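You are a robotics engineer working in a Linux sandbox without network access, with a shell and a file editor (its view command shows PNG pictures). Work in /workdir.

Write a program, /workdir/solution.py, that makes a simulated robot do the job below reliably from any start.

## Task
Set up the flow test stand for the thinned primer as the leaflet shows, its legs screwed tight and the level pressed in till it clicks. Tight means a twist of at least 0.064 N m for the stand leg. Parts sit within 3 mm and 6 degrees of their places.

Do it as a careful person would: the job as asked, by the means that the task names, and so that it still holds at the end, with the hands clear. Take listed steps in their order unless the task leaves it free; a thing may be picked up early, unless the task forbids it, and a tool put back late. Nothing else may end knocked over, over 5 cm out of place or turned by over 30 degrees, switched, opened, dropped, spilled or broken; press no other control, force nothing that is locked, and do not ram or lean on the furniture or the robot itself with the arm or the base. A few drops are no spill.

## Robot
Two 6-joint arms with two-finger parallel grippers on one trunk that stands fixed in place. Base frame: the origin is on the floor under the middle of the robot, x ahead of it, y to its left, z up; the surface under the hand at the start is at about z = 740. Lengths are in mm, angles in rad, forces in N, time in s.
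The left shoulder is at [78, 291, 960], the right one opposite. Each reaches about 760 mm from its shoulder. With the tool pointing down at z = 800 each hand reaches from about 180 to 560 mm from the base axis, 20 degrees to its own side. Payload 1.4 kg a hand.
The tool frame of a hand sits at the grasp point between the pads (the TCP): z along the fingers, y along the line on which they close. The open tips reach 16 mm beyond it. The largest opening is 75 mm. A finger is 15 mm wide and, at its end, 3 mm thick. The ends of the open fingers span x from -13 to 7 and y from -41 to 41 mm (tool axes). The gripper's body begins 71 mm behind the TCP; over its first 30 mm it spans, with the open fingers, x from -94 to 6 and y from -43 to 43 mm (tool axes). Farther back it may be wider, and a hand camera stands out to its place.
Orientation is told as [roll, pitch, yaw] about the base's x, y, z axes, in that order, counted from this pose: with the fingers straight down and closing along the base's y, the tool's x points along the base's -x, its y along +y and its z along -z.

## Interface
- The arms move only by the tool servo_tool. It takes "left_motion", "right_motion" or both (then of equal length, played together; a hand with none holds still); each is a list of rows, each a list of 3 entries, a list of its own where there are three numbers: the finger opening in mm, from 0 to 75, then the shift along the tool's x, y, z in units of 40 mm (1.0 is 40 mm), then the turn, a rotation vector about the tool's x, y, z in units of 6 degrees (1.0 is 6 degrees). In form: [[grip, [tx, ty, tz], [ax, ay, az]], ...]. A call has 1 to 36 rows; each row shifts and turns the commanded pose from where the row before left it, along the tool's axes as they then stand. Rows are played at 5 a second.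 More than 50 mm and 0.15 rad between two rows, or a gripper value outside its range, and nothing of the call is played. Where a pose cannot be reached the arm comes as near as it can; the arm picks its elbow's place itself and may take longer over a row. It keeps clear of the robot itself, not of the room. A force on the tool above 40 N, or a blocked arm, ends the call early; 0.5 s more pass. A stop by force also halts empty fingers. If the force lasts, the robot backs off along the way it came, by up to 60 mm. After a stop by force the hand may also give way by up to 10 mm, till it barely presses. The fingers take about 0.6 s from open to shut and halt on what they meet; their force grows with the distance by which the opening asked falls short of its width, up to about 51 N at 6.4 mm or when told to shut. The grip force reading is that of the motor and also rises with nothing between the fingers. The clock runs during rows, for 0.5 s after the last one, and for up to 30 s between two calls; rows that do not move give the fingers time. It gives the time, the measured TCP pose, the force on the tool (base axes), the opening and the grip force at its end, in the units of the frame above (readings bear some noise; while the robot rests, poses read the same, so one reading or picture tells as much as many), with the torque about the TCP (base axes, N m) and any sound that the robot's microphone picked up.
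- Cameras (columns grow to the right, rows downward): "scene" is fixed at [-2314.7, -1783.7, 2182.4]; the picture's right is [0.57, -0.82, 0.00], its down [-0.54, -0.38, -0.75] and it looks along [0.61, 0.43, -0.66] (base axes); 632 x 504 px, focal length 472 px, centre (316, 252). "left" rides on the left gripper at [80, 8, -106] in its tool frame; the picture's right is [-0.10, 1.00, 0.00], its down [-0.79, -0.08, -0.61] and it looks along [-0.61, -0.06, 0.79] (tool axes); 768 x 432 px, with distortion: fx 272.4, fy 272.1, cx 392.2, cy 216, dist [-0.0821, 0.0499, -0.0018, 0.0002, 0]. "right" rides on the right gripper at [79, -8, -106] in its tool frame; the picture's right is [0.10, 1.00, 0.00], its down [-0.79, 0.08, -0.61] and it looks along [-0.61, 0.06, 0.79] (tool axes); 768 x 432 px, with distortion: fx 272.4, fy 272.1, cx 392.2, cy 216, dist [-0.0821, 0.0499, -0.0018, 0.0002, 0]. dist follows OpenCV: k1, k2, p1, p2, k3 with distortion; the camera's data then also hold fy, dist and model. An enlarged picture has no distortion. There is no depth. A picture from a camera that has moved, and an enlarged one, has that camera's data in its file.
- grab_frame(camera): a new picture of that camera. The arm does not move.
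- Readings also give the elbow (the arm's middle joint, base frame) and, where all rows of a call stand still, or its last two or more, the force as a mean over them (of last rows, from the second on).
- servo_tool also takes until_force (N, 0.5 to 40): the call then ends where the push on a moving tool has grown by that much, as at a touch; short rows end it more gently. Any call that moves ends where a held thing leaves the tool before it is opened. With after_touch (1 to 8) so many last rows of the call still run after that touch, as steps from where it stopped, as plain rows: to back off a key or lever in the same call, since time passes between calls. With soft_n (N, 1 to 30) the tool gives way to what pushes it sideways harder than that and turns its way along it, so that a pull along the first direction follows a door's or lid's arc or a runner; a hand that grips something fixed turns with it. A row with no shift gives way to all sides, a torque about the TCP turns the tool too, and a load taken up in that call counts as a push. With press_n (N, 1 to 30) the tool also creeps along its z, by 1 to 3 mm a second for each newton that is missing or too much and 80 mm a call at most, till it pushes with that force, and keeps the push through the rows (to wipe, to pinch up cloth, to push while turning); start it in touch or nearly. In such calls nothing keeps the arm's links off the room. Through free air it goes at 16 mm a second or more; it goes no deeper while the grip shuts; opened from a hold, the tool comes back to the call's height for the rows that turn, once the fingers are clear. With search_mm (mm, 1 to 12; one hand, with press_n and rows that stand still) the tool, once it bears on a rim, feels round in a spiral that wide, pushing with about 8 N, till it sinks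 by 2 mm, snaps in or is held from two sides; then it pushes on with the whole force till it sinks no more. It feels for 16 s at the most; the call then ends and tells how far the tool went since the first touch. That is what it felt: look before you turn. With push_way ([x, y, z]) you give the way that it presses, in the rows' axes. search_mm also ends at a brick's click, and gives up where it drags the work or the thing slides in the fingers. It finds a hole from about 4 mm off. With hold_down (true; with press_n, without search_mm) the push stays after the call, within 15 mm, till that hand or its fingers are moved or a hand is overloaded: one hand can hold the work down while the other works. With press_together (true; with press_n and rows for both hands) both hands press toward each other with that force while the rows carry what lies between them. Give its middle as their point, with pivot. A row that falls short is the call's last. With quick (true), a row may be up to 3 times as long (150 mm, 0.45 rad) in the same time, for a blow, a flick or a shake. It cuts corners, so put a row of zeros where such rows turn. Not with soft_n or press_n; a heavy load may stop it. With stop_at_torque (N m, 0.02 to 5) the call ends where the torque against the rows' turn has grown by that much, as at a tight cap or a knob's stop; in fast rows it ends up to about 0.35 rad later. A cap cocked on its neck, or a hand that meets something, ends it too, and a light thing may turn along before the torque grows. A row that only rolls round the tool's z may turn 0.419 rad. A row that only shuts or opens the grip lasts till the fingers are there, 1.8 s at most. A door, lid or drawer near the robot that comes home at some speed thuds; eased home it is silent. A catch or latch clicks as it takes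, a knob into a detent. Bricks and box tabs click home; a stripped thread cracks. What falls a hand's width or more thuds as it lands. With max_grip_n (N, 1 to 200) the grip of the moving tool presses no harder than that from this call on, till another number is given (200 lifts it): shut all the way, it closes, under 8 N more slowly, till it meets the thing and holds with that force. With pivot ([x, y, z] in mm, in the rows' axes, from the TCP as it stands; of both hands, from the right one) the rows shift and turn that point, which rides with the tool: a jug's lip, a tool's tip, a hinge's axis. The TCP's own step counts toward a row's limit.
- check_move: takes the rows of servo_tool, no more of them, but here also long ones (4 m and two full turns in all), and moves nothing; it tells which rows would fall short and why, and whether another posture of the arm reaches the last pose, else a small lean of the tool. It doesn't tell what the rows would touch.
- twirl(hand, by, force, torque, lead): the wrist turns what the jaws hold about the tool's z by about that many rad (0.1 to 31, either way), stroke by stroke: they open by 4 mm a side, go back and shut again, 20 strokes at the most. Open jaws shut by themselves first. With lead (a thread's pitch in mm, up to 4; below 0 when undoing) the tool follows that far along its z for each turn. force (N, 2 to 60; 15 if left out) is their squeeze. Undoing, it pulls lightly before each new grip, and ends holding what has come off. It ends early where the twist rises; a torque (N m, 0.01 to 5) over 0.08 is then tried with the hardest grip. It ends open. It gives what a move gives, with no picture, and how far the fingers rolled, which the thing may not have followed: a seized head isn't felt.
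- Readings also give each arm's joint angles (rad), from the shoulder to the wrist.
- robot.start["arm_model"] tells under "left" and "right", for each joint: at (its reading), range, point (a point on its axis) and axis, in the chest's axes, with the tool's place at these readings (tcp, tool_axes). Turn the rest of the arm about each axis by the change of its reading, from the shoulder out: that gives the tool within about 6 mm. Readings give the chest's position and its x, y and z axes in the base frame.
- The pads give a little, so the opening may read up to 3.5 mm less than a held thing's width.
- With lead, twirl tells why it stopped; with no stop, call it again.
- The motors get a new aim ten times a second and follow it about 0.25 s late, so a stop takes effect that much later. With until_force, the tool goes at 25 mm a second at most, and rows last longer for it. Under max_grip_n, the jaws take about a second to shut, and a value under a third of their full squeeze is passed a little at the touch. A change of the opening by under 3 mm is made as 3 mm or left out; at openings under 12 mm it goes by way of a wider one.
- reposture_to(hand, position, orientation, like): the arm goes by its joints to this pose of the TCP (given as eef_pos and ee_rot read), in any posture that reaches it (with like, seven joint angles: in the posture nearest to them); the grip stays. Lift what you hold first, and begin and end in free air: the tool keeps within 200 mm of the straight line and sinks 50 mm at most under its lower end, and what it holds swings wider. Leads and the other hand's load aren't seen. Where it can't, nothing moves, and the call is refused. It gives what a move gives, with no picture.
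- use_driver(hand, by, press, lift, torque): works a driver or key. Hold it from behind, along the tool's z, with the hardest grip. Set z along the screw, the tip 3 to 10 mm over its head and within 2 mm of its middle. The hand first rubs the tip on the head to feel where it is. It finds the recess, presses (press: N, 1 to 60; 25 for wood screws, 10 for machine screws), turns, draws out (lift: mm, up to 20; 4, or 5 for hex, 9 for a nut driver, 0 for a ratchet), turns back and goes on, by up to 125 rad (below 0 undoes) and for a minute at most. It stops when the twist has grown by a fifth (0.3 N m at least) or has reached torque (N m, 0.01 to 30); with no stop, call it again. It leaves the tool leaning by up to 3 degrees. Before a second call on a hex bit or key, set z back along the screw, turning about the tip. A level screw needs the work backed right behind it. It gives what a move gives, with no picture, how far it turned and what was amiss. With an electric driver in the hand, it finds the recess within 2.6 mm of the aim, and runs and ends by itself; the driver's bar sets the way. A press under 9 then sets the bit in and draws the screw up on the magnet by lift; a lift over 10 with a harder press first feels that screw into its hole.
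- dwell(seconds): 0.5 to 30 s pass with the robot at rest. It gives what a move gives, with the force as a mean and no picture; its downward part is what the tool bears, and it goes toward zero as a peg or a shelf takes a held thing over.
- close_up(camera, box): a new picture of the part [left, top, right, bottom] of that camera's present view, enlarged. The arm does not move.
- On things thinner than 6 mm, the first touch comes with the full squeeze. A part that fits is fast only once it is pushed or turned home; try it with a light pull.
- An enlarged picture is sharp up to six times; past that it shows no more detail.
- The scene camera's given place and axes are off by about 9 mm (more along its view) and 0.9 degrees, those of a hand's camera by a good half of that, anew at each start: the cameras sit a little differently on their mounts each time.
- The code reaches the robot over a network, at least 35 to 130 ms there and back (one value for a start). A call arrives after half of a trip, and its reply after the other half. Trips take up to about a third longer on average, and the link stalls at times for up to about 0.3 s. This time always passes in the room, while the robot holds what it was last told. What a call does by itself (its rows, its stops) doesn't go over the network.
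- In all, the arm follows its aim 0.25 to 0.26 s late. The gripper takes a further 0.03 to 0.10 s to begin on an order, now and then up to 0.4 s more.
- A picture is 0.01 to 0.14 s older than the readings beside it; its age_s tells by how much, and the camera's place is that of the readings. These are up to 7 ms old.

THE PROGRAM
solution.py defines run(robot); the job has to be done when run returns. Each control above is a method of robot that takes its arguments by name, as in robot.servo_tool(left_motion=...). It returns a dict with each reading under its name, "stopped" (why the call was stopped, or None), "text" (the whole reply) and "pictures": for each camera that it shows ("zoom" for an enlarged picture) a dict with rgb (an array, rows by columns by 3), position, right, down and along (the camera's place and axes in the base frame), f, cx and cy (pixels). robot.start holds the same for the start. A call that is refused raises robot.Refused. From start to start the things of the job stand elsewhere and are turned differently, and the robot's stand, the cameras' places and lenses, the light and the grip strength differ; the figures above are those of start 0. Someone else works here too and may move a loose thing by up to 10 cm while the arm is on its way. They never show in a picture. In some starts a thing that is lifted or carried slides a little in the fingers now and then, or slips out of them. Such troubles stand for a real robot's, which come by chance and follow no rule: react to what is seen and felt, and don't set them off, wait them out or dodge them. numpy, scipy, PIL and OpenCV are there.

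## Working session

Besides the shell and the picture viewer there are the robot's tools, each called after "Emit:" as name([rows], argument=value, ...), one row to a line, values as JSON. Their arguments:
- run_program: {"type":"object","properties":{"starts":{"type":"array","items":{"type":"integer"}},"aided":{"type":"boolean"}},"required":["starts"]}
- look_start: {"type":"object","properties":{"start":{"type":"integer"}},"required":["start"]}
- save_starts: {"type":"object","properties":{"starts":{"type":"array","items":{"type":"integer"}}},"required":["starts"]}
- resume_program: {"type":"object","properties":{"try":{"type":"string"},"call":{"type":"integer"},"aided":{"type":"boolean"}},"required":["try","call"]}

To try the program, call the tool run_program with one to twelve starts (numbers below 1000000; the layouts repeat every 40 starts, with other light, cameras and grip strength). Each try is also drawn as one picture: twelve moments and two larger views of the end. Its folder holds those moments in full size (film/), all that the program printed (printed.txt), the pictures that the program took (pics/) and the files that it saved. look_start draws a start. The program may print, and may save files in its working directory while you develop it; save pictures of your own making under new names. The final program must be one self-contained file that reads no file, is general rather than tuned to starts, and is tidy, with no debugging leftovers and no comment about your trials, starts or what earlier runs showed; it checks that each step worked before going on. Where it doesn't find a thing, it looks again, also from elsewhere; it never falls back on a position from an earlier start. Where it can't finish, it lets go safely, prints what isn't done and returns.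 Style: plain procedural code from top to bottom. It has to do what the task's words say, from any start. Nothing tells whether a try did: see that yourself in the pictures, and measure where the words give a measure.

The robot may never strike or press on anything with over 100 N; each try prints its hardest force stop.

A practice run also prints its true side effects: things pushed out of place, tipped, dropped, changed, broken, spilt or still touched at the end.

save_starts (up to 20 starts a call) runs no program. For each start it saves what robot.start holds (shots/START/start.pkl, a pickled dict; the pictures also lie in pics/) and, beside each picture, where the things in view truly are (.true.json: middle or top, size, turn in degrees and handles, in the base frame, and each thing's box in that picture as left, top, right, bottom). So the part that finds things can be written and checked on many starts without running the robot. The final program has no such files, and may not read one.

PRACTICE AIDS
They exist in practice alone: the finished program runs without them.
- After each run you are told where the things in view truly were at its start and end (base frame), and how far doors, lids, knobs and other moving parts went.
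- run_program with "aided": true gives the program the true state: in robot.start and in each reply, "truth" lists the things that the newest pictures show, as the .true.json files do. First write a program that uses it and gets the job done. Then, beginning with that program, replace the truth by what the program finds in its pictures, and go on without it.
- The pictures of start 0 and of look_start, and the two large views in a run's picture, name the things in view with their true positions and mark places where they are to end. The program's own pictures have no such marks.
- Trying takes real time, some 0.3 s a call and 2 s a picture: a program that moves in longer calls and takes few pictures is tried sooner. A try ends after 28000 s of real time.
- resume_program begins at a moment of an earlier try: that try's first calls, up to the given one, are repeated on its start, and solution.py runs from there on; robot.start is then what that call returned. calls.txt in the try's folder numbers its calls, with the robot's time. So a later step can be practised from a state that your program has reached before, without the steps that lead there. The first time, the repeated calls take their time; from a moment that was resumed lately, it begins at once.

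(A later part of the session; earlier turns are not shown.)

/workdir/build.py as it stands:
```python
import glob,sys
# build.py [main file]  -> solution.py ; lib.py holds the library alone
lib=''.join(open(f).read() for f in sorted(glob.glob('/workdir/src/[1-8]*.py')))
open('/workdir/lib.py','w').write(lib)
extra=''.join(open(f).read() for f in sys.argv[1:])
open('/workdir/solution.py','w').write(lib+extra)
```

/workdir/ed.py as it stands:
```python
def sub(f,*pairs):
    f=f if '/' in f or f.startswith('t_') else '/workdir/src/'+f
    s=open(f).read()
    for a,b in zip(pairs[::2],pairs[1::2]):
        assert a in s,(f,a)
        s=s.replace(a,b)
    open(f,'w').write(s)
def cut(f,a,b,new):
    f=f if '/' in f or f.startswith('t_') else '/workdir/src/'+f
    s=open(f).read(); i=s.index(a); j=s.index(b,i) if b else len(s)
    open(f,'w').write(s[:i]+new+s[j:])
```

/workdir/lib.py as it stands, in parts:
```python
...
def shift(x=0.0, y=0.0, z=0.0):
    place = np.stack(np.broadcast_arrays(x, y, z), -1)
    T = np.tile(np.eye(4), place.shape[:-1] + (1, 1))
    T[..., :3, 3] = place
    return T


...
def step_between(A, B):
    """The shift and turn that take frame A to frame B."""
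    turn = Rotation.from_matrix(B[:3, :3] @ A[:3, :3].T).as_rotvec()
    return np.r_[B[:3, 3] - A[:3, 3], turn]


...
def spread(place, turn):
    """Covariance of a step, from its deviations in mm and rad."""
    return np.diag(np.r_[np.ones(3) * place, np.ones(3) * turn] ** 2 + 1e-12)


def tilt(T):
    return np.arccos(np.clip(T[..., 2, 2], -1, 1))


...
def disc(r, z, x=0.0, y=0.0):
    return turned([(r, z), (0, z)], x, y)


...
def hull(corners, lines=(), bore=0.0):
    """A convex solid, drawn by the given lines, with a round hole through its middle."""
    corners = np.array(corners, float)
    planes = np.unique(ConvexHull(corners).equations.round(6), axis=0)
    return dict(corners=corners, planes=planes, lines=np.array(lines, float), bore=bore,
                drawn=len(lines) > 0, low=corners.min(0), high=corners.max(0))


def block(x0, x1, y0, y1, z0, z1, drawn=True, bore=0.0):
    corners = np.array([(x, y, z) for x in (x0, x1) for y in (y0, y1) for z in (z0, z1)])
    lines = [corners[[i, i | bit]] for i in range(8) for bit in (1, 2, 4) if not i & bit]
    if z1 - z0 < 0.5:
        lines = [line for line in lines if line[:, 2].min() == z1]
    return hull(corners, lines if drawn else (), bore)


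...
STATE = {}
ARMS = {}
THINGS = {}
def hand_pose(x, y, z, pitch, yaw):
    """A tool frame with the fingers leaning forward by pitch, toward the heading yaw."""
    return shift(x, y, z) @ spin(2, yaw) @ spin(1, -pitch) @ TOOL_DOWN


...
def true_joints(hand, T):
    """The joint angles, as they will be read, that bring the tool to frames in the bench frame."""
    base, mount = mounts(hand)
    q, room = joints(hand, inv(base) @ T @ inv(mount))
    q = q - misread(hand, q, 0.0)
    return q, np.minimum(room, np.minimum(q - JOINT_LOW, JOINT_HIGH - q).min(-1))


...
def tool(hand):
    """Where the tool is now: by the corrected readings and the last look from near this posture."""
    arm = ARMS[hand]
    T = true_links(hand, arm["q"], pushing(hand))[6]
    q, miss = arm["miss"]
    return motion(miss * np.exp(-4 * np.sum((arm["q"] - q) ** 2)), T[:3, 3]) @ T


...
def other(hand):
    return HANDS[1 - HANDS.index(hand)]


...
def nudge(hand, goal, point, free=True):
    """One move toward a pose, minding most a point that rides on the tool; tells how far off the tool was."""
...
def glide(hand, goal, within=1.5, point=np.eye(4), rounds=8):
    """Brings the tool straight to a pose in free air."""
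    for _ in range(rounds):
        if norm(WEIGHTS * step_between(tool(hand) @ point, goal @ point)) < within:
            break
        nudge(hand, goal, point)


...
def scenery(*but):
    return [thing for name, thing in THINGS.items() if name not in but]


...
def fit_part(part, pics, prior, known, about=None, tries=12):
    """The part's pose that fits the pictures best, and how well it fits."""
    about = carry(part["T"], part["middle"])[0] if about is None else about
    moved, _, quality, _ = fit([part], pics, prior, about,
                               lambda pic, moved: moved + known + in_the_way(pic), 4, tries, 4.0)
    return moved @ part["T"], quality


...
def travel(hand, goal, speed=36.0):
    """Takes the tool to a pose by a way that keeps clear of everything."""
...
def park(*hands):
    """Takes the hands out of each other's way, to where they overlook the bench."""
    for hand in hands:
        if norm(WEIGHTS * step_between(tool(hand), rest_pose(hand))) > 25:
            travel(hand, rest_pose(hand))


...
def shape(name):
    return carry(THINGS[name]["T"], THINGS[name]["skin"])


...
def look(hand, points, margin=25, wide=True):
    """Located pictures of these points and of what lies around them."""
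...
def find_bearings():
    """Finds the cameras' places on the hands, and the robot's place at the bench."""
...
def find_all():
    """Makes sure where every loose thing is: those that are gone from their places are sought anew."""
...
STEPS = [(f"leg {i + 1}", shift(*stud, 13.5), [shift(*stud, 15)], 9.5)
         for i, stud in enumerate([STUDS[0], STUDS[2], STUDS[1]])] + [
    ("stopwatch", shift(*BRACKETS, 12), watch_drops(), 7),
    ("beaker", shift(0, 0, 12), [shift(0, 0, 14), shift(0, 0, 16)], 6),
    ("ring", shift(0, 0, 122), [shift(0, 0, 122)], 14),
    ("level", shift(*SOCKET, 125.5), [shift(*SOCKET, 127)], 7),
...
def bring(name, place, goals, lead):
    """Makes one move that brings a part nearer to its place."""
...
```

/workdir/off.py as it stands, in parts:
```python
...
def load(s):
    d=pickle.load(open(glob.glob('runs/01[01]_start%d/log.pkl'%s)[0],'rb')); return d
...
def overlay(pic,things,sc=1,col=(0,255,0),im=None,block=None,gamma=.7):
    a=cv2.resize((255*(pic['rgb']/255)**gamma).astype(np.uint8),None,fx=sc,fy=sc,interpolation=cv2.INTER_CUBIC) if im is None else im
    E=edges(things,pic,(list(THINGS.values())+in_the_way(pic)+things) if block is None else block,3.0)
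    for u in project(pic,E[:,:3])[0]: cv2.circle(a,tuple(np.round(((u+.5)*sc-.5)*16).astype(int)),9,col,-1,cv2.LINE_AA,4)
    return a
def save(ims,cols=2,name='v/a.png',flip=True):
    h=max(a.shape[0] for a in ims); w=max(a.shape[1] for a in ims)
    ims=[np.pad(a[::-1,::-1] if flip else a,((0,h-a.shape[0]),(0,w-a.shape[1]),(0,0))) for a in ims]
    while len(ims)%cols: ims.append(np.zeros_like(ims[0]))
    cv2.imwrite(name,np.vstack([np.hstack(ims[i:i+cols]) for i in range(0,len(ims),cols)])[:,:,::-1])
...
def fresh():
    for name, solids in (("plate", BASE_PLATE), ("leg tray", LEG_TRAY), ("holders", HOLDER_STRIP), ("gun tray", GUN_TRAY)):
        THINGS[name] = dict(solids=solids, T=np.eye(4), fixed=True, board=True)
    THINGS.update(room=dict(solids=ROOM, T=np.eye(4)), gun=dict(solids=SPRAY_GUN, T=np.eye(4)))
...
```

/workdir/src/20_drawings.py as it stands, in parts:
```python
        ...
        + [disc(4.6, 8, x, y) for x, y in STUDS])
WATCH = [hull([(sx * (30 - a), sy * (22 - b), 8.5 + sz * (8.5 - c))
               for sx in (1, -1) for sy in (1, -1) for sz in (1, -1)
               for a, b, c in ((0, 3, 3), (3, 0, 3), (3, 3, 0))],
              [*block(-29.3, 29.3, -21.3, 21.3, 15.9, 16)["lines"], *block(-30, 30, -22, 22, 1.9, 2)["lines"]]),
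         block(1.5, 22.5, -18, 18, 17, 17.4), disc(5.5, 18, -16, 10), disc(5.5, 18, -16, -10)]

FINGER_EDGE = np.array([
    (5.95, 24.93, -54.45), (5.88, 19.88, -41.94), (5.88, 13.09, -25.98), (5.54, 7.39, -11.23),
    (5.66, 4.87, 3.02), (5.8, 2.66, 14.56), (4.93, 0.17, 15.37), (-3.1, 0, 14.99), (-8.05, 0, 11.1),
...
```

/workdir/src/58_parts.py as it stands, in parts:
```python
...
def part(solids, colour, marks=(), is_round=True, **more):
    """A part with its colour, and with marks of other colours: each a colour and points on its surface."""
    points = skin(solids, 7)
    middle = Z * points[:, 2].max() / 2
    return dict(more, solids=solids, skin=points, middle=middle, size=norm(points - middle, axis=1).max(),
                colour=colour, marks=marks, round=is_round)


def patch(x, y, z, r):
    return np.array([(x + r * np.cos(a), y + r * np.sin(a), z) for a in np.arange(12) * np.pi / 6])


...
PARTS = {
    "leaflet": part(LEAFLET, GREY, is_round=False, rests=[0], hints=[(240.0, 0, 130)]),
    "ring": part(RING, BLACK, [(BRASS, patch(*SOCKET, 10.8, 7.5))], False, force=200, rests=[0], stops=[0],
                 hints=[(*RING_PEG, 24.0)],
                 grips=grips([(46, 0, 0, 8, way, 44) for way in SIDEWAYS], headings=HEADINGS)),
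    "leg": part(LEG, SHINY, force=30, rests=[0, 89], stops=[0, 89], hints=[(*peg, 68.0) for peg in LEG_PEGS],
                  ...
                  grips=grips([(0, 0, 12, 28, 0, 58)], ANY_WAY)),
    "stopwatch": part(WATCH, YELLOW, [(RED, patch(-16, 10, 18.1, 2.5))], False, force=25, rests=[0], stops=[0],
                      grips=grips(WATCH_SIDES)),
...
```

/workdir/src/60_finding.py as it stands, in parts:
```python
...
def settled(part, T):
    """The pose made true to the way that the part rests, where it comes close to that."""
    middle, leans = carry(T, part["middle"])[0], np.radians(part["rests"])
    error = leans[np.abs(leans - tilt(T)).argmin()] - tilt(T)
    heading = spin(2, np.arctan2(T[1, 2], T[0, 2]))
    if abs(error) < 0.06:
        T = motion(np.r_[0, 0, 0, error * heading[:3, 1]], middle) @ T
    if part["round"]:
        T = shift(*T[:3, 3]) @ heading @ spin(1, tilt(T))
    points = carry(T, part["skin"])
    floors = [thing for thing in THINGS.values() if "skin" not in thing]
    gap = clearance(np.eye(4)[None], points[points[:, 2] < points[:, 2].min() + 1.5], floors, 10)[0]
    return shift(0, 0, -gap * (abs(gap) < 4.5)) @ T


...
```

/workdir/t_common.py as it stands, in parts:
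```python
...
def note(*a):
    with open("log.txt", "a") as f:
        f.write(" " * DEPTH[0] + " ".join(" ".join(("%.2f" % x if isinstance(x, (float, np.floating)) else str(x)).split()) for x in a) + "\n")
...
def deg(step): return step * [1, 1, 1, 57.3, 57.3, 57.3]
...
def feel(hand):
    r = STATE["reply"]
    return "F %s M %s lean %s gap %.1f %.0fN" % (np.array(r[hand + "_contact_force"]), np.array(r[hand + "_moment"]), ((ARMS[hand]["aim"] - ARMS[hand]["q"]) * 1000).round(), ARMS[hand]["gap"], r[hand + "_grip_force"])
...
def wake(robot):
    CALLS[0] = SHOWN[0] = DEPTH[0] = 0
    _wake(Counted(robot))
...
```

View /workdir/v/a.png

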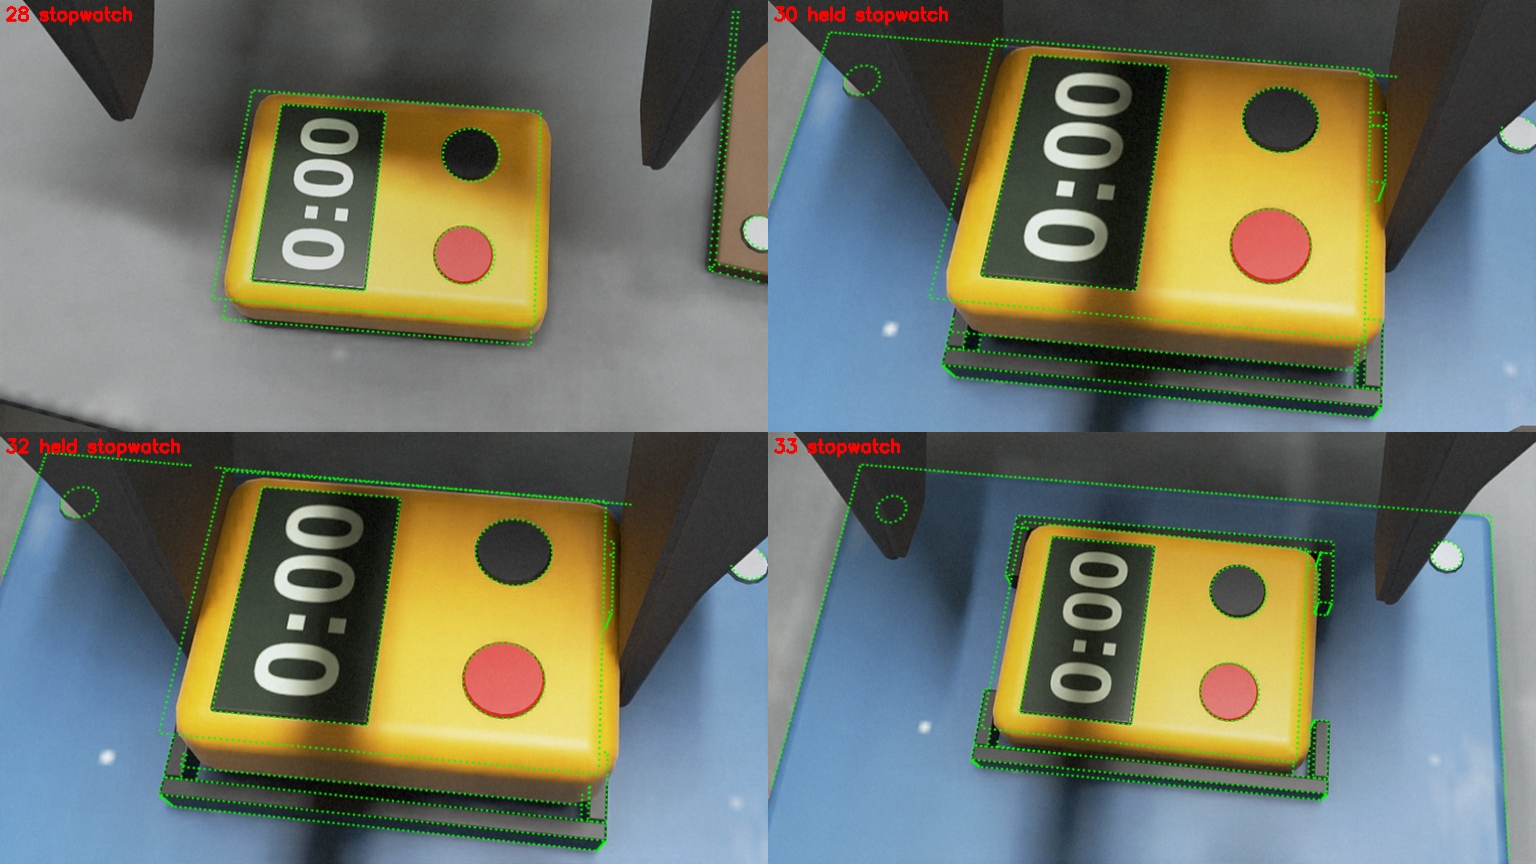

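```bash
cd /workdir; sed -n 245,256p runs/035_start5/calls.txt | cut -c1-400; ls runs/035_start5 | grep -v -E "^(o|shown|cp_)"; cat t_creep.py | head -50
```

```text
245 497.5 s close_up
246 499.7 s servo_tool
247 499.8 s close_up
248 499.8 s close_up
249 501.2 s servo_tool
250 502.7 s servo_tool
251 503.7 s servo_tool
252 504.7 s servo_tool
253 505.7 s servo_tool
254 506.7 s servo_tool
255 507.7 s servo_tool
256 508.7 s servo_tool
calls.txt
film
film.png
log.txt
pics
printed.txt
solution.py

def run(robot):
    wake(robot)
    hand = "left"
    arm = ARMS[hand]
    q0 = joints(hand, hand_pose(480, 50, 950, 0.5, -0.5))[0]
    u = np.array([1, 2, 2, 2, 2, 0]) * 0.001
    np.set_printoptions(formatter={'float':lambda v:'%4.1f'%v})
    for n, scale, still in ((1, 1, 0), (1, 1, 5), (4, 1, 0), (12, 1, 0), (36, 1, 0), (36, 0.3, 0), (6, 5, 0), (1, 5, 0)):
        play(hand, list(np.linspace(arm["aim"], q0 - 30 * u, 9)) + list(np.linspace(q0 - 30 * u, q0, 9)))
        L = []
        for k in range(9):
            a = arm["aim"] + u * scale
            play(hand, list(np.linspace(arm["aim"], a, n + 1)[1:]) + [a] * still)
            L.append((arm["aim"] - arm["q"]) * 1000)
        L = np.array(L)
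        print(n, scale, still, "mean", L.mean(0), "std", L.std(0)); print("   ", L[:, 2], L[:, 3])
```

```bash
cd /workdir; python3 - <<'E'
from ed import *
cut('20_drawings.py','WATCH = [','FINGER_EDGE =','''WATCH = [hull([(sx * (30 - a), sy * (22 - b), 8.5 + sz * (8.5 - c))
               for sx in (1, -1) for sy in (1, -1) for sz in (1, -1)
               for a, b, c in ((0, 3, 3), (3, 0, 3), (3, 3, 0))],
              [line for side in (1, -1) for out, z in ((0.8, 15.6), (0.4, 2)) for line in (
                  [(side * (30 - out), y, z) for y in (-18, 18)], [(x, side * (22 - out), z) for x in (-26, 26)])]),
         block(3.5, 24.5, -18, 18, 17, 17.4), disc(5.5, 18, -14, 10), disc(5.5, 18, -14, -10)]

''')
sub('58_parts.py','patch(-16, 10','patch(-14, 10')
sub('60_finding.py','''    if part["round"]:
        T = shift(*T[:3, 3]) @ heading''','''    if part["round"] and np.sin(tilt(T)) > 0.1:
        T = shift(*T[:3, 3]) @ heading''')
E
python3 build.py
cat > re.txt <<'E'
E
rm re.txt
cat > rf.py <<'E'
# refit shown pictures offline:  rf.py run name idx...
from off import *
def load_shown(run,i):
    d=sorted(glob.glob('runs/'+run+'*'))[-1]
    tag,pic,Ts,lens=pickle.load(open(d+'/shown%03d.pkl'%i,'rb'))
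    THINGS.clear(); fresh()
    for n,T in Ts.items():
        if n.split()[0] in PARTS: THINGS[n]=dict(PARTS[n.split()[0]],T=T)
    ARMS[pic['hand']]=dict(lens=lens)
    pic['tones']=cv2.GaussianBlur(np.sqrt(pic["rgb"].astype(np.float32) + 4), (0, 0), 0.8)
    return pic
if __name__=='__main__':
    ims=[]; n=sys.argv[2]
    for i in map(int,sys.argv[3:]):
        pic=load_shown(sys.argv[1],i); T0=THINGS[n]['T']
        T,q=fit_part(THINGS[n],[pic],spread(2,0.02),scenery(n)); THINGS[n]['T']=T
        tl=pic['cam']@inv(ARMS[pic['hand']]['lens'])
        print(i,'%.2f'%q,T[:3,3],np.degrees(tilt(T)).round(1),'in tool',(inv(tl)@T)[:3,3])
        ims.append(overlay(pic,[THINGS[n]]))
    save(ims)
E
python3 rf.py 035_start5 stopwatch 28 30 32 33; python3 rf.py 035_start0 stopwatch 17 19 20 50
```

```text
28 0.58 [-190.22 -132.28    0.85] 0.4 in tool [-10.91   0.8   72.33]
30 0.56 [   4.1  -104.05   26.14] 1.0 in tool [-1.89 -0.07 17.8 ]
32 0.57 [   2.45 -103.34   25.76] 2.5 in tool [-1.14 -0.29 16.98]
33 0.60 [   4.46 -104.46   12.68] 0.5 in tool [-14.02  -1.53  75.28]
17 0.61 [-110.75  -46.45   -0.85] 0.4 in tool [ 7.81  0.54 78.35]
19 0.58 [   2.73 -103.58   26.79] 0.2 in tool [ 0.31 -0.18 22.1 ]
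20 0.57 [   3.31 -103.67   28.12] 1.1 in tool [ 0.32 -0.17 22.13]
50 0.62 [   1.89 -106.18   15.3 ] 8.0 in tool [ 7.7  -4.42 86.08]
```

View /workdir/v/a.png

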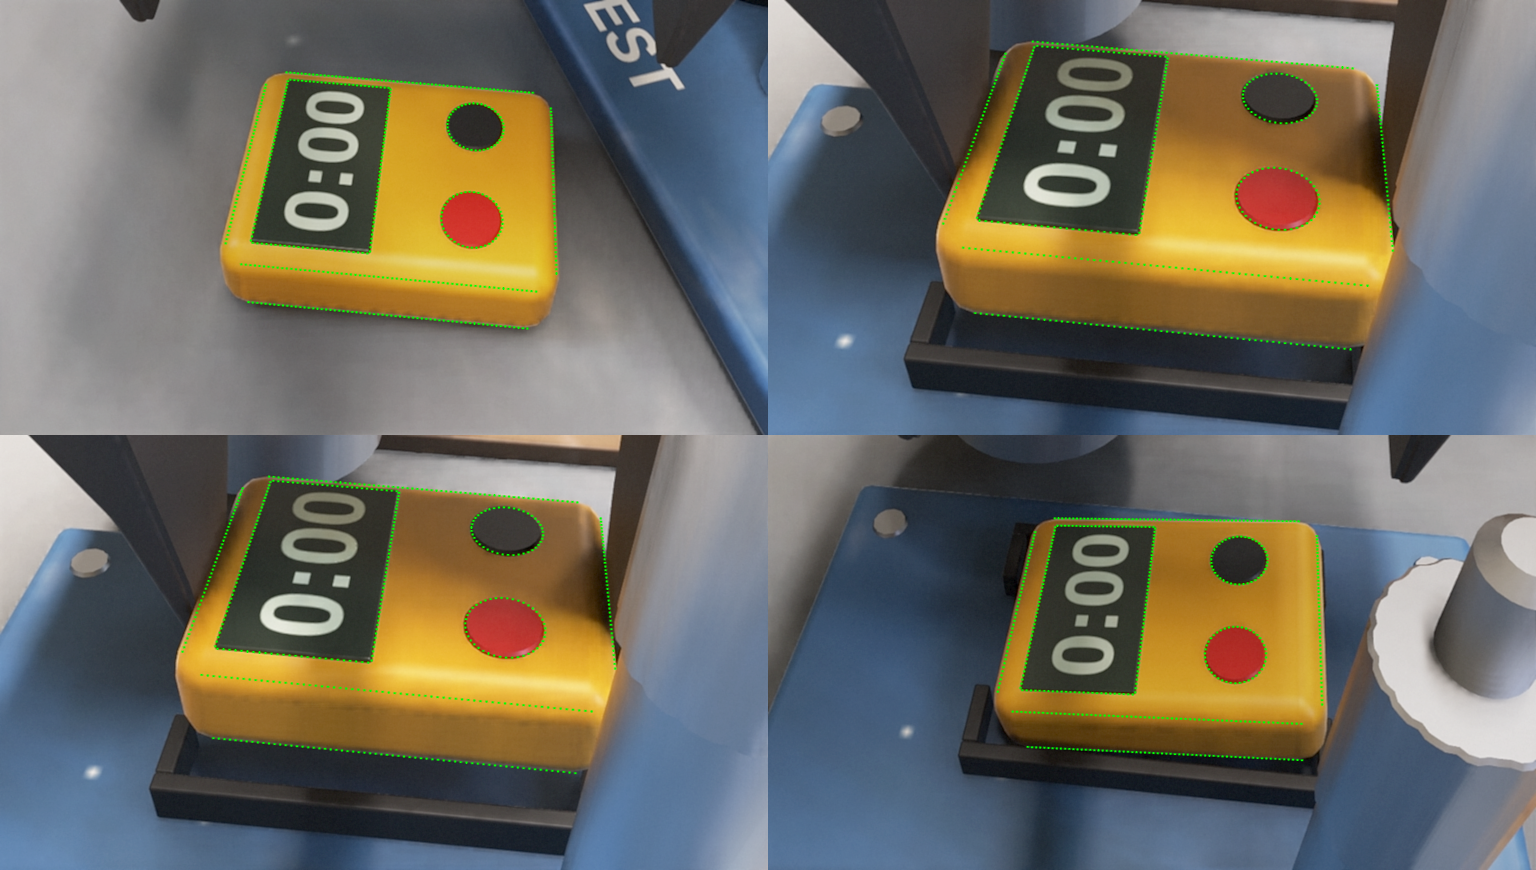

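```bash
cd /workdir; cat > t_b.py <<'E'

def run(robot):
    wake(robot)
    find_bearings()
    np.set_printoptions(precision=1)
    for hand, P in (("left", hand_pose(-22, 49, 190, 0.33, -0.5)), ("right", hand_pose(5, -105, 150, 0.17, -1.57)), ("left", hand_pose(54, 0, 190, 0.52, -0.5))):
        park(other(hand))
        point = inv(P) @ shift(*P[:3, 3] - 100 * Z * (hand == "left"))
        for rep in range(2):
            travel(hand, shift(0, 0, 30) @ P)
            glide(hand, shift(0, 0, 20) @ P, 2.0, point)
            glide(hand, shift(0, 0, 15) @ P, 0.8, point)
            note(hand, rep)
            for k in range(7):
                e = step_between(P @ point, tool(hand) @ point)
                note("  ", deg(e), "lean", ((ARMS[hand]["aim"] - ARMS[hand]["q"]) * 1000).round(), "q", ((ARMS[hand]["q"] - true_joints(hand, P)[0]) * 1000).round())
                nudge(hand, shift(0, 0, e[2] - 3) @ P, point, False)
E
python3 build.py t_common.py t_b.py
```

```text
(no output)
```

Emit:
run_program(starts=[5])

```text
start 5: the program crashed; ended at 45 s after 35 calls; force stops 0; side effects: none; picture: runs/036_start5/film.png
truly, at the start (base frame, mm): catch beaker middle [252.0, 152.0, 770.0], turned -111.0 degrees; cup ring middle [490.0, 240.0, 763.0], turned -90.0 degrees; flow cup middle [343.0, 68.0, 773.0], turned 62.0 degrees; paint sieve middle [363.0, -300.0, 754.0], turned 9.0 degrees; stopwatch middle [290.0, -82.0, 749.0], turned 8.0 degrees; stand leg middle [330.0, 290.0, 808.0], turned -90.0 degrees; stand leg middle [330.0, 240.0, 808.0], turned -90.0 degrees; stand leg middle [330.0, 190.0, 808.0], turned -90.0 degrees; nozzle seal middle [325.0, -410.0, 757.0], turned -90.0 degrees; air cap middle [400.0, -405.0,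 767.0], turned -90.0 degrees; air filter middle [485.0, -425.0, 767.0], turned -90.0 degrees; valve stem middle [325.0, -480.0, 773.0], turned -90.0 degrees; leaflet middle [692.0, -63.0, 873.0], turned -92.0 degrees; air baffle middle [400.0, -475.0, 752.0], turned -90.0 degrees
truly, at the end (base frame, mm): catch beaker middle [252.0, 152.0, 770.0], turned -111.0 degrees; cup ring middle [490.0, 240.0, 763.0], turned -90.0 degrees; flow cup middle [343.0, 68.0, 773.0], turned 62.0 degrees; paint sieve middle [363.0, -300.0, 754.0], turned 9.0 degrees; stopwatch middle [290.0, -82.0, 749.0], turned 8.0 degrees; stand leg middle [330.0, 290.0, 808.0], turned -90.0 degrees; stand leg middle [330.0, 240.0, 808.0], turned -90.0 degrees; stand leg middle [330.0, 190.0, 808.0], turned -90.0 degrees; bubble level middle [547.0, -261.0, 750.0], turned 75.0 degrees; leaflet middle [692.0, -63.0, 873.0], turned -92.0 degrees; air cap middle [400.0, -405.0, 767.0], turned -90.0 degrees; air filter middle [485.0, -425.0, 767.0], turned -90.0 degrees; nozzle seal middle [325.0, -410.0, 757.0], turned -90.0 degrees; filter cover middle [560.0, -450.0, 756.0], turned -90.0 degrees; air baffle middle [400.0, -475.0, 752.0], turned -90.0 degrees; valve stem middle [325.0, -480.0, 773.0], turned -90.0 degrees
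Traceback (most recent call last):
  File "solution.py", line 1916, in run
    glide(hand, shift(0, 0, 20) @ P, 2.0, point)
    ~~~~~^^^^^^^^^^^^^^^^^^^^^^^^^^^^^^^^^^^^^^^
  File "solution.py", line 598, in glide
    nudge(hand, goal, point)
    ~~~~~^^^^^^^^^^^^^^^^^^^
  File "solution.py", line 588, in nudge
    return follow(hand, line(hand, goal), 8.0, free)
                        ~~~~^^^^^^^^^^^^
  File "solution.py", line 579, in line
    raise Trouble(f"the {hand} arm does not reach that far")
<run_path>.Trouble: the right arm does not reach that far
```

```bash
cd /workdir; ./lg
```

```text
/workdir/runs/036_start5
find_bearings c0 t0
left 0
 [-0. 0.3 14.5 0.3 0.9 0. ] lean [ 2. -20. 2. -7. 5. -3.] q [ 2. 22. -94. 89. -3. 0.]
 [ 1.7 0. 13.2 0.4 0.7 0.1] lean [ 2. 9. 8. -5. 2. -3.] q [ 1. 25. -93. 81. 1. 0.]
 [ 0.8 -0.7 11.8 0.5 0.8 -0.1] lean [-1. 11. 9. -5. 1. -3.] q [ -1. 26. -89. 79. 1. 0.]
 [-1.4 0.7 9.1 0.7 1.1 -0.1] lean [-1. 14. 4. -6. 1. -3.] q [ -1. 26. -79. 77. 1. 0.]
 [-0.7 0.2 6.2 0.7 1.2 -0.1] lean [ -0. 13. 6. -10. 1. -3.] q [ -1. 32. -77. 70. 1. 0.]
 [ 0.8 -0.4 4.3 0.6 1.1 -0. ] lean [-1. 13. 8. -9. 2. -4.] q [ 0. 36. -75. 62. -1. 0.]
 [ 0.4 -0. -0.2 0.8 1.5 -0. ] lean [-1. 7. 11. -9. 2. -4.] q [ 1. 45. -73. 57. -1. 0.]
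left 1
 [-0.6 0.4 14.5 0.2 0.3 -0. ] lean [-2. -7. -5. -7. 2. -6.] q [ -0. 5. -66. 68. 1. 0.]
 [ 0.2 -0.1 14. 0.1 0.3 -0. ] lean [-3. 13. 6. -8. 3. -6.] q [ 0. 6. -65. 64. -1. 0.]
 [-0.7 -0.1 8.1 0.5 0.7 -0.1] lean [-1. 6. 5. -7. 1. -7.] q [ -2. 18. -61. 59. 1. 0.]
 [0.6 0.6 7.6 0.4 0.6 0.1] lean [ 0. 11. 8. -10. 1. -7.] q [ 1. 19. -61. 56. 1. 0.]
 [ 0.3 -0.3 5.1 0.4 0.6 -0.1] lean [-1. 15. 1. -4. 1. -7.] q [ -1. 19. -51. 45. 1. 0.]
 [-0. -0.5 1.8 0.6 0.9 -0.1] lean [-0. 12. 9. -6. 0. -8.] q [ -2. 27. -50. 42. 1. 0.]
 [-0.7 0.9 -1.5 0.7 1.2 0.1] lean [ 1. 11. 8. -8. -0. -6.] q [ 0. 31. -45. 38. 1. -2.]
```

```bash
cd /workdir; cat > t_b.py <<'E'

import copy
_nudge = nudge
WATCHING = [None]
def nudge(hand, goal, point, free=True):
    _nudge(hand, goal, point, free)
    if not free:
        arm = ARMS[hand]
        name, grasp = arm["holds"]
        place = shift(goal[0, 3], goal[1, 3], 0)
        est = tool(hand) @ grasp
        keep = copy.deepcopy(({k: v for k, v in STATE.items() if k not in ("robot", "reply")}, arm))
        pics = look(hand, shape(name), 12)
        T1 = tool(hand) @ grasp
        T2, q = fit_part(THINGS[name], pics, spread(1.5, 0.02), scenery(name), tool(hand)[:3, 3])
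        note("est", est[:3, 3], "located", (T1 - est)[:3, 3], "refit", (T2 - T1)[:3, 3], q, feel(hand))
        STATE.update(keep[0]); arm.update(keep[1])
def run(robot):
    wake(robot)
    find_bearings()
    np.set_printoptions(precision=1)
    find_all()
    for i in range(3):
        bring(*STEPS[i])
E
python3 build.py t_common.py t_b.py
```

```text
(no output)
```

Emit:
run_program(starts=[5,7])

```text
start 5: the program ran to its end; ended at 210 s after 181 calls; force stops 0; side effects: none; picture: runs/037_start5/film.png
truly, at the start (base frame, mm): catch beaker middle [252.0, 152.0, 770.0], turned -111.0 degrees; cup ring middle [490.0, 240.0, 763.0], turned -90.0 degrees; flow cup middle [343.0, 68.0, 773.0], turned 62.0 degrees; paint sieve middle [363.0, -300.0, 754.0], turned 9.0 degrees; stopwatch middle [290.0, -82.0, 749.0], turned 8.0 degrees; stand leg middle [330.0, 290.0, 808.0], turned -90.0 degrees; stand leg middle [330.0, 240.0, 808.0], turned -90.0 degrees; stand leg middle [330.0, 190.0, 808.0], turned -90.0 degrees; nozzle seal middle [325.0, -410.0, 757.0], turned -90.0 degrees; air cap middle [400.0, -405.0, 767.0], turned -90.0 degrees; air filter middle [485.0, -425.0, 767.0], turned -90.0 degrees; valve stem middle [325.0, -480.0, 773.0], turned -90.0 degrees; leaflet middle [692.0, -63.0, 873.0], turned -92.0 degrees; air baffle middle [400.0, -475.0, 752.0], turned -90.0 degrees
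truly, at the end (base frame, mm): catch beaker middle [252.0, 152.0, 770.0], turned -111.0 degrees; cup ring middle [490.0, 240.0, 763.0], turned -90.0 degrees; flow cup middle [343.0, 68.0, 773.0], turned 62.0 degrees; paint sieve middle [363.0, -300.0, 754.0], turned 9.0 degrees; stopwatch middle [290.0, -82.0, 749.0], turned 8.0 degrees; stand leg middle [457.0, 99.0, 817.0], turned -120.0 degrees; stand leg middle [457.0, 1.0, 817.0], turned -123.0 degrees; stand leg middle [534.0, 50.0, 817.0], turned -89.0 degrees; bubble level middle [547.0, -261.0, 750.0], turned 75.0 degrees; leaflet middle [692.0, -63.0, 873.0], turned -92.0 degrees; nozzle seal middle [325.0, -410.0, 757.0], turned -90.0 degrees; air cap middle [400.0, -405.0, 767.0], turned -90.0 degrees; valve stem middle [325.0, -480.0, 773.0], turned -90.0 degrees; air baffle middle [400.0, -475.0, 752.0], turned -90.0 degrees; air filter middle [485.0, -425.0, 767.0], turned -90.0 degrees; valve spring middle [325.0, -545.0, 764.0], turned -90.0 degrees

start 7: the program ran to its end; ended at 220 s after 189 calls; force stops 0; side effects: none; picture: runs/037_start7/film.png
truly, at the start (base frame, mm): catch beaker middle [402.0, -8.0, 770.0], turned 85.0 degrees; cup ring middle [540.0, 190.0, 763.0], turned -90.0 degrees; flow cup middle [550.0, -349.0, 773.0], turned 52.0 degrees; paint sieve middle [414.0, -304.0, 757.0], turned 140.0 degrees; stopwatch middle [402.0, -97.0, 749.0], turned -95.0 degrees; stand leg middle [380.0, 240.0, 808.0], turned -90.0 degrees; stand leg middle [380.0, 190.0, 808.0], turned -90.0 degrees; stand leg middle [380.0, 140.0, 808.0], turned -90.0 degrees; bubble level middle [321.0, -109.0, 750.0], turned 41.0 degrees; nozzle seal middle [375.0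, -460.0, 757.0], turned -90.0 degrees; air cap middle [450.0, -455.0, 767.0], turned -90.0 degrees; valve stem middle [375.0, -530.0, 773.0], turned -90.0 degrees; air filter middle [535.0, -475.0, 767.0], turned -90.0 degrees; air baffle middle [450.0, -525.0, 752.0], turned -90.0 degrees; valve spring middle [375.0, -595.0, 764.0], turned -90.0 degrees; paint nozzle middle [450.0, -595.0, 767.0], turned -90.0 degrees
truly, at the end (base frame, mm): catch beaker middle [402.0, -8.0, 770.0], turned 85.0 degrees; cup ring middle [540.0, 190.0, 763.0], turned -90.0 degrees; flow cup middle [550.0, -349.0, 773.0], turned 52.0 degrees; paint sieve middle [414.0, -304.0, 757.0], turned 140.0 degrees; stopwatch middle [402.0, -97.0, 749.0], turned -95.0 degrees; stand leg middle [507.0, 49.0, 817.0], turned -106.0 degrees; stand leg middle [507.0, -49.0, 817.0], turned -106.0 degrees; stand leg middle [584.0, 0.0, 817.0], turned -90.0 degrees; bubble level middle [321.0, -109.0, 750.0], turned 41.0 degrees; leaflet middle [796.0, -92.0, 873.0], turned -85.0 degrees; nozzle seal middle [375.0, -460.0, 757.0], turned -90.0 degrees; air cap middle [450.0, -455.0, 767.0], turned -90.0 degrees; valve stem middle [375.0, -530.0, 773.0], turned -90.0 degrees; air baffle middle [450.0, -525.0, 752.0], turned -90.0 degrees; air filter middle [535.0, -475.0, 767.0], turned -90.0 degrees; valve spring middle [375.0, -595.0, 764.0], turned -90.0 degrees
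```

```bash
cd /workdir; for s in 5 7; do W=150 ./lg 037_start$s | grep -v search; done
```

```text
/workdir/runs/037_start5
find_bearings c0 t0
find_all c8 t8
placed: []
== checkpoint found c30 t33
 take leg 1 left 18 p29 h-29 grip at [ -4. 3. 108.] final c32 t54
  inspect leg 1 [0.6 0.6] (-149.3 139.6 5.9 t0 h0) moved [ 0.9 -0.9 -0.1 -0. -0.1 0. ] pic 2
 took F [ 0.3 0.4 -1.7] M [0. 0. 0.] lean [ 6. -15. -12. 9. -5. 3.] gap 16.9 27N
  put (54.0 0.0 15.0 t0 h0) p29 h-29 c48 t78
  held leg 1 0.51 moved [-0.9 -0.5 3.3 0. 1.3 0. ] (57.6 -0.3 43.8 t2 h-0) pic 3
  held leg 1 0.51 moved [ 0.1 0. 0. -0. 0.1 0. ] (55.2 1.8 29.4 t0 h0) pic 4
   est [56. -2. 24.] located [-0.4 0.4 0.8] refit [-0.4 0.3 0.1] 0.51 F [-1.7 0.1 1. ] M [ 0. -0. -0.] lean [-5. 15. 3. 3. -3. 0.] gap 16.9 27N
   est [54.3 -1.2 21.1] located [0.1 0.1 0.4] refit [-0.5 0.4 0.1] 0.53 F [ 0.1 0.1 -0.1] M [-0. -0. -0.] lean [-4. 14. 6. 7. 3. 4.] gap 16.9 27N
   est [55.7 0.9 17.9] located [-0.8 -1.4 0.5] refit [-0.4 0.3 0.1] 0.52 F [-1.5 0.5 -0.6] M [-0.1 -0. 0. ] lean [-2. 12. 7. -1. 4. 1.] gap 16.9 28N
   est [54.6 -1.7 15.1] located [0.4 1.1 0.2] refit [ 0.3 -0. 0.1] 0.51 F [-0.5 0.5 -0.1] M [-0. 0. 0.1] lean [-1. 11. 9. -2. 2. 0.] gap 16.9 27N
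   est [58. -2.4 13.9] located [-0. -0.1 0.3] refit [-2. 1.4 0.1] 0.49 F [ 1.1 -0.9 0. ] M [ 0. -0. 0.] lean [ 1. 10. 6. 18. 2. -1.] gap 17.1 28N
  sink -1.10 in 15 [ 4. -2.4 -1.1 -0.2 -0.5 -0.1] F [ 1.1 -0.9 0. ] M [ 0. -0. 0.] lean [ 1. 10. 6. 18. 2. -1.] gap 17.1 28N
 inspect leg 1 [0.6 0.4] (55.7 -0.8 11.1 t0 h-0) moved [ 1.7 -0.8 -2.4 0. -0. 0. ] pic 5
 take leg 2 left 18 p19 h-15 grip at [ -3. 1. 109.] final c85 t112
  inspect leg 2 [0.5 0.5] (-149.9 189.8 5.9 t0 h0) moved [ 0.5 -0.7 -0. -0. -0.1 0. ] pic 6
 took F [-0.2 0.8 -1.6] M [-0. 0. -0.] lean [ 1. -9. -12. 2. -4. 1.] gap 16.9 28N
  put (-22.8 -48.9 15.0 t0 h-30) p19 h-45 c99 t132
  held leg 2 0.47 moved [-0.5 0. 4.6 -0. 0.6 -0. ] (-21.5 -50.0 39.9 t1 h-30) pic 7
  held leg 2 0.46 moved [-0. -0. 0.1 0. 0. -0. ] (-22.9 -50.2 29.7 t0 h-30) pic 8
   est [-22.4 -49. 24.3] located [0.1 0.6 0. ] refit [-0.2 0.2 0. ] 0.46 F [ 0.2 -0.2 -0.3] M [0. 0. 0.] lean [ 3. 11. 8. -12. 3. 1.] gap 16.7 26N
   est [-20.5 -50. 23.2] located [0.1 0.3 0.3] refit [-0.1 0.1 -0.2] 0.45 F [-0.5 0. 0.2] M [0. 0. 0.] lean [ 3. 14. 8. -6. 3. 0.] gap 16.7 26N
   est [-22.1 -49.2 20.8] located [0.3 0.3 0.2] refit [-0.3 0.3 0.2] 0.46 F [0.1 0.2 0.5] M [ 0. 0. -0.] lean [ 3. 14. 8. -5. 2. 1.] gap 16.7 26N
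   est [-22.1 -49.8 18.9] located [-0.1 0.5 0.2] refit [-0.2 0.2 0.1] 0.46 F [ 0. -0.5 0.8] M [-0. -0. -0.] lean [ 2. 16. 9. -3. 4. 1.] gap 16.7 26N
   est [-22.3 -51.3 13.1] located [0.4 0. 0.4] refit [-0.4 1.6 -0.1] 0.45 F [-1.8 0.9 -0.1] M [-0. 0.1 0. ] lean [ 3. 12. 2. 10. 7. 0.] gap 16.7 26N
  sink -1.85 in 15 [ 0.6 -2.3 -1.9 0. 0.4 -0.2] F [-1.8 0.9 -0.1] M [-0. 0.1 0. ] lean [ 3. 12. 2. 10. 7. 0.] gap 16.7 26N
 inspect leg 2 [0.5 0.4] (-21.6 -50.5 11.1 t0 h-0) moved [ 1.2 -1.5 -2.4 0. -0.1 -0. ] pic 9
 take leg 3 left 18 p19 h0 grip at [ -3. 0. 109.] final c131 t161
  inspect leg 3 [0.5 0.5] (-149.8 240.2 5.9 t0 h-0) moved [ 0.5 0.3 0. 0.2 -0. -0. ] pic 10
 took F [-0.3 0.1 -1.1] M [ 0. -0. 0.] lean [ -5. -10. -12. 6. 7. 1.] gap 16.9 27N
  put (-22.8 48.9 15.0 t0 h-30) p19 h-29 c143 t179
  held leg 3 0.49 moved [-0.3 -0.1 0.7 -0.2 0.6 0.1] (-21.4 47.8 46.6 t1 h-30) pic 11
  held leg 3 0.48 moved [ 0.2 0. 0. -0. 0.1 0. ] (-23.5 48.1 27.3 t0 h-30) pic 12
   est [-21.5 49. 26.7] located [0.2 0.1 0.3] refit [ 0. -0. -0.] 0.47 F [-0.1 -0.3 0.2] M [ 0. 0. -0.] lean [-2. 13. 4. -3. -4. 2.] gap 16.9 26N
   est [-22.3 49.3 24.7] located [0.1 0.1 0.3] refit [-0. 0. 0.1] 0.46 F [0.3 0.1 0.4] M [ 0. -0. 0.] lean [-3. 15. 6. -5. -5. 4.] gap 16.9 26N
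   est [-22.5 49.1 21. ] located [ 0.1 -0.1 0.3] refit [ 0. -0. -0.1] 0.45 F [-0.5 -0.2 -0.1] M [-0. -0. 0.] lean [-3. 12. 7. -4. -6. 5.] gap 16.9 27N
   est [-22.7 48.4 17.4] located [0. 0.3 0.2] refit [ 0.1 -0.1 -0. ] 0.45 F [ 1.3 -0.4 -0.7] M [ 0. 0. -0.] lean [-2. 11. 5. -1. -7. 6.] gap 16.9 27N
   est [-22.2 48.2 15.8] located [0. 0.1 0.2] refit [ 0. -0.1 0. ] 0.46 F [ 0.6 -0.4 0.9] M [0. 0. 0.] lean [-2. 13. 6. -5. -6. 7.] gap 16.9 27N
   est [-22.3 48.2 14. ] located [ 0.1 0. -0. ] refit [-0.2 0.4 -0. ] 0.44 F [0.2 0.2 0.8] M [ 0.1 -0. 0. ] lean [-2. 12. 9. -5. -4. 6.] gap 16.9 27N
  sink -0.96 in 18 [ 0.5 -0.7 -1. 0.2 0.5 -0. ] F [0.2 0.2 0.8] M [ 0.1 -0. 0. ] lean [-2. 12. 9. -5. -4. 6.] gap 16.9 27N
 inspect leg 3 [0.5 0.4] (-21.4 48.0 11.1 t0 h-0) moved [ 1.4 -0.9 -2.4 0.1 -0. -0. ] pic 13
/workdir/runs/037_start7
find_bearings c0 t0
find_all c8 t8
placed: []
== checkpoint found c30 t34
 take leg 1 left 18 p40 h-30 grip at [ -5. 3. 108.] final c32 t56
  inspect leg 1 [0.6 0.6] (-149.8 139.5 5.8 t0 h0) moved [ 0.4 -0.3 -0.1 -0. -0. 0. ] pic 2
 took F [-0.1 0.3 -1.2] M [-0. 0. -0.] lean [ -2. -12. -16. 11. -3. -3.] gap 17.2 26N
  put (54.0 0.0 15.0 t0 h0) p39 h-30 c46 t77
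  held leg 1 0.52 moved [-0.8 -0. 1.2 -0.1 0.9 0.2] (54.7 1.4 38.2 t2 h-0) pic 3
  held leg 1 0.51 moved [ 0. 0. 0.1 -0. 0.1 0. ] (53.7 0.3 27.6 t3 h0) pic 4
   est [54.9 0.6 23.8] located [ 0.3 0.8 -0.5] refit [-0.2 0.1 0.1] 0.50 F [-0.9 0.2 0.4] M [-0. 0. -0.] lean [-0. 9. 10. -8. 9. -1.] gap 17.2 26N
   est [55.4 -0.2 22.9] located [ 0.3 0.8 -0.4] refit [-0.5 0.2 0.1] 0.51 F [ 0.9 -1.6 0.7] M [-0. 0.1 0. ] lean [-3. 12. 9. -5. 11. 4.] gap 17.2 26N
   est [55.1 -0.5 21.4] located [ 0.3 0.8 -0.2] refit [-0.7 0.2 0. ] 0.51 F [-0.6 -0.8 -0.4] M [-0. 0. 0.] lean [-2. 13. 11. -4. 9. 6.] gap 17.2 26N
   est [54.4 -0.6 18.3] located [ 0.6 0.9 -0.1] refit [-0.8 0.2 0.1] 0.52 F [-0.1 0.1 -0.2] M [-0. -0. -0.] lean [-2. 15. 3. 4. 9. 7.] gap 17.2 26N
   est [54.6 -0.3 16.9] located [ 0.2 0.6 -0.2] refit [-0. -0.4 0. ] 0.51 F [-0.9 0. 0.1] M [-0. 0. -0.] lean [-3. 15. 11. -9. 10. 9.] gap 17.2 26N
   est [52.4 -1.2 14.9] located [ 0.7 1.5 -0.1] refit [ 1.5 -0.5 -0.1] 0.50 F [-2.1 1.1 1.2] M [-0. 0.1 -0. ] lean [ -1. 16. 13. -15. 9. 8.] gap 17.2 
  sink -0.13 in 18 [-1.6 -1.2 -0.1 1.1 2. -0.2] F [-2.1 1.1 1.2] M [-0. 0.1 -0. ] lean [ -1. 16. 13. -15. 9. 8.] gap 17.2 27N
 inspect leg 1 [0.6 0.5] (54.8 -0.3 11.1 t0 h0) moved [ 0.8 -0.3 -2.4 0. -0. 0. ] pic 5
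 take leg 2 left 18 p39 h-15 grip at [ -6. 2. 108.] final c87 t114
  inspect leg 2 [0.6 0.6] (-149.6 189.6 5.9 t0 h-0) moved [ 0.8 -0.2 0. 0. -0. -0. ] pic 6
 took F [-0.7 0.3 -0.9] M [0. 0. 0.] lean [ -3. -12. -11. 5. -1. -1.] gap 17.2 26N
  put (-22.8 -48.9 15.0 t0 h-15) p38 h-30 c102 t136
  held leg 2 0.53 moved [-0.7 -0.3 0.7 -0. 1.3 0.1] (-23.7 -46.1 42.7 t2 h-15) pic 7
  held leg 2 0.52 moved [ 0.1 0.1 -0.1 -0. 0.1 0. ] (-22.5 -47.7 28.1 t0 h-15) pic 8
   est [-23.7 -50.4 24.5] located [ 0.1 0.7 -0.5] refit [-0. 0. 0.] 0.52 F [-1.1 1.4 -0.7] M [ 0.1 0. -0. ] lean [-2. 13. 7. -4. -2. -5.] gap 17.2 26N
   est [-22.5 -48.9 22.6] located [-0.7 -0.3 -0.4] refit [-0.1 0.1 0.1] 0.52 F [0.1 0.3 0.3] M [-0. 0. 0.] lean [ 0. 14. 8. -6. 2. -6.] gap 17.2 27N
   est [-22.3 -48.8 19.1] located [-0.7 -0.3 -0.4] refit [-0.1 0.1 0.1] 0.50 F [-0.4 0.4 -0.2] M [-0. 0. -0.] lean [-0. 12. 9. -4. 2. -6.] gap 17.2 26
   est [-22.7 -49.2 16.3] located [-0.3 0. -0.5] refit [ 0.9 -0.2 0.1] 0.50 F [-0.4 -1.2 -0.2] M [-0. 0. 0.] lean [ 1. 12. 9. -4. 1. -6.] gap 17.2 26N
   est [-20.2 -50.5 16. ] located [-0.5 0.1 -0.6] refit [-1.8 1.2 -0.4] 0.50 F [-0.7 0.2 2.5] M [ 0. 0.1 -0. ] lean [ 1. 15. 7. 5. -1. -7.] gap 17.2 2
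   est [-20.1 -50.3 16. ] located [-0.6 -0.1 -0.6] refit [-1.8 1.2 -0.4] 0.50 F [-1. -0.3 2.3] M [ 0. 0.1 -0. ] lean [ 0. 15. 12. 8. -2. -7.] gap 17.2
  sink 1.04 in 18 [ 2.7 -1.4 1. 0. -0.2 0.1] F [-1. -0.3 2.3] M [ 0. 0.1 -0. ] lean [ 0. 15. 12. 8. -2. -7.] gap 17.2 26N
 inspect leg 2 [0.6 0.5] (-22.2 -49.4 11.1 t0 h0) moved [ 0.6 -0.5 -2.4 0. -0. 0. ] pic 9
 take leg 3 left 18 p20 h-14 grip at [ -3. 1. 109.] final c145 t174
  inspect leg 3 [0.5 0.5] (-149.7 240.2 5.9 t0 h0) moved [0.8 0.8 0. 0.2 0. 0. ] pic 10
 took F [-0.3 0.6 -0.3] M [ 0. -0. 0.] lean [ -2. -12. -12. 7. -3. -3.] gap 17.0 26N
  put (-22.8 48.9 15.0 t0 h-15) p19 h-30 c155 t191
  held leg 3 0.49 moved [-0.4 0.4 0.1 -0.4 0.7 0.1] (-22.6 49.0 45.5 t1 h-15) pic 11
  held leg 3 0.47 moved [ 0. -0.1 0. 0. 0.1 -0. ] (-23.4 50.5 27.8 t0 h-15) pic 12
   est [-20.2 47.2 27.4] located [-0.2 -0. -0.5] refit [ 0. -0.1 0. ] 0.47 F [-1.6 1.5 -0.6] M [-0. 0. -0.] lean [-2. 13. -5. -2. -3. -2.] gap 17.0 26
   est [-23.2 47.9 24.7] located [-0.2 0.9 -0.7] refit [-0. -0.1 0.1] 0.44 F [ 1.3 -0.6 -0.5] M [ 0. 0. -0.] lean [-1. 16. 2. 8. -3. -1.] gap 16.9 32N
   est [-20.9 48.2 22.9] located [-0.6 -0.3 -0.5] refit [-0.1 -0. 0.1] 0.45 F [0. 0. 0.1] M [0. 0. 0.] lean [ 0. 18. 1. 2. -2. -1.] gap 16.9 31N
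   est [-22.7 49. 18.5] located [-0.3 -0.1 -0.2] refit [-0.1 -0.1 0.2] 0.43 F [-1.2 -0.1 0.5] M [ 0. -0. 0.] lean [ 1. 21. -6. 13. -4. 0.] gap 16.9 31
   est [-20.2 48.3 14.6] located [-0.8 -1. -0.4] refit [-1.6 1.4 0.3] 0.44 F [-1.2 0.6 -1.7] M [ 0.1 -0. -0. ] lean [-1. 15. -0. 1. -3. 1.] gap 16.9 3
  sink -0.43 in 15 [ 2.6 -0.6 -0.4 -0.2 -0.3 0.2] F [-1.2 0.6 -1.7] M [ 0.1 -0. -0. ] lean [-1. 15. -0. 1. -3. 1.] gap 16.9 31N
 inspect leg 3 [0.5 0.4] (-21.3 47.8 11.1 t0 h-0) moved [ 1.5 -1.1 -2.4 0. -0.1 -0. ] pic 13
```

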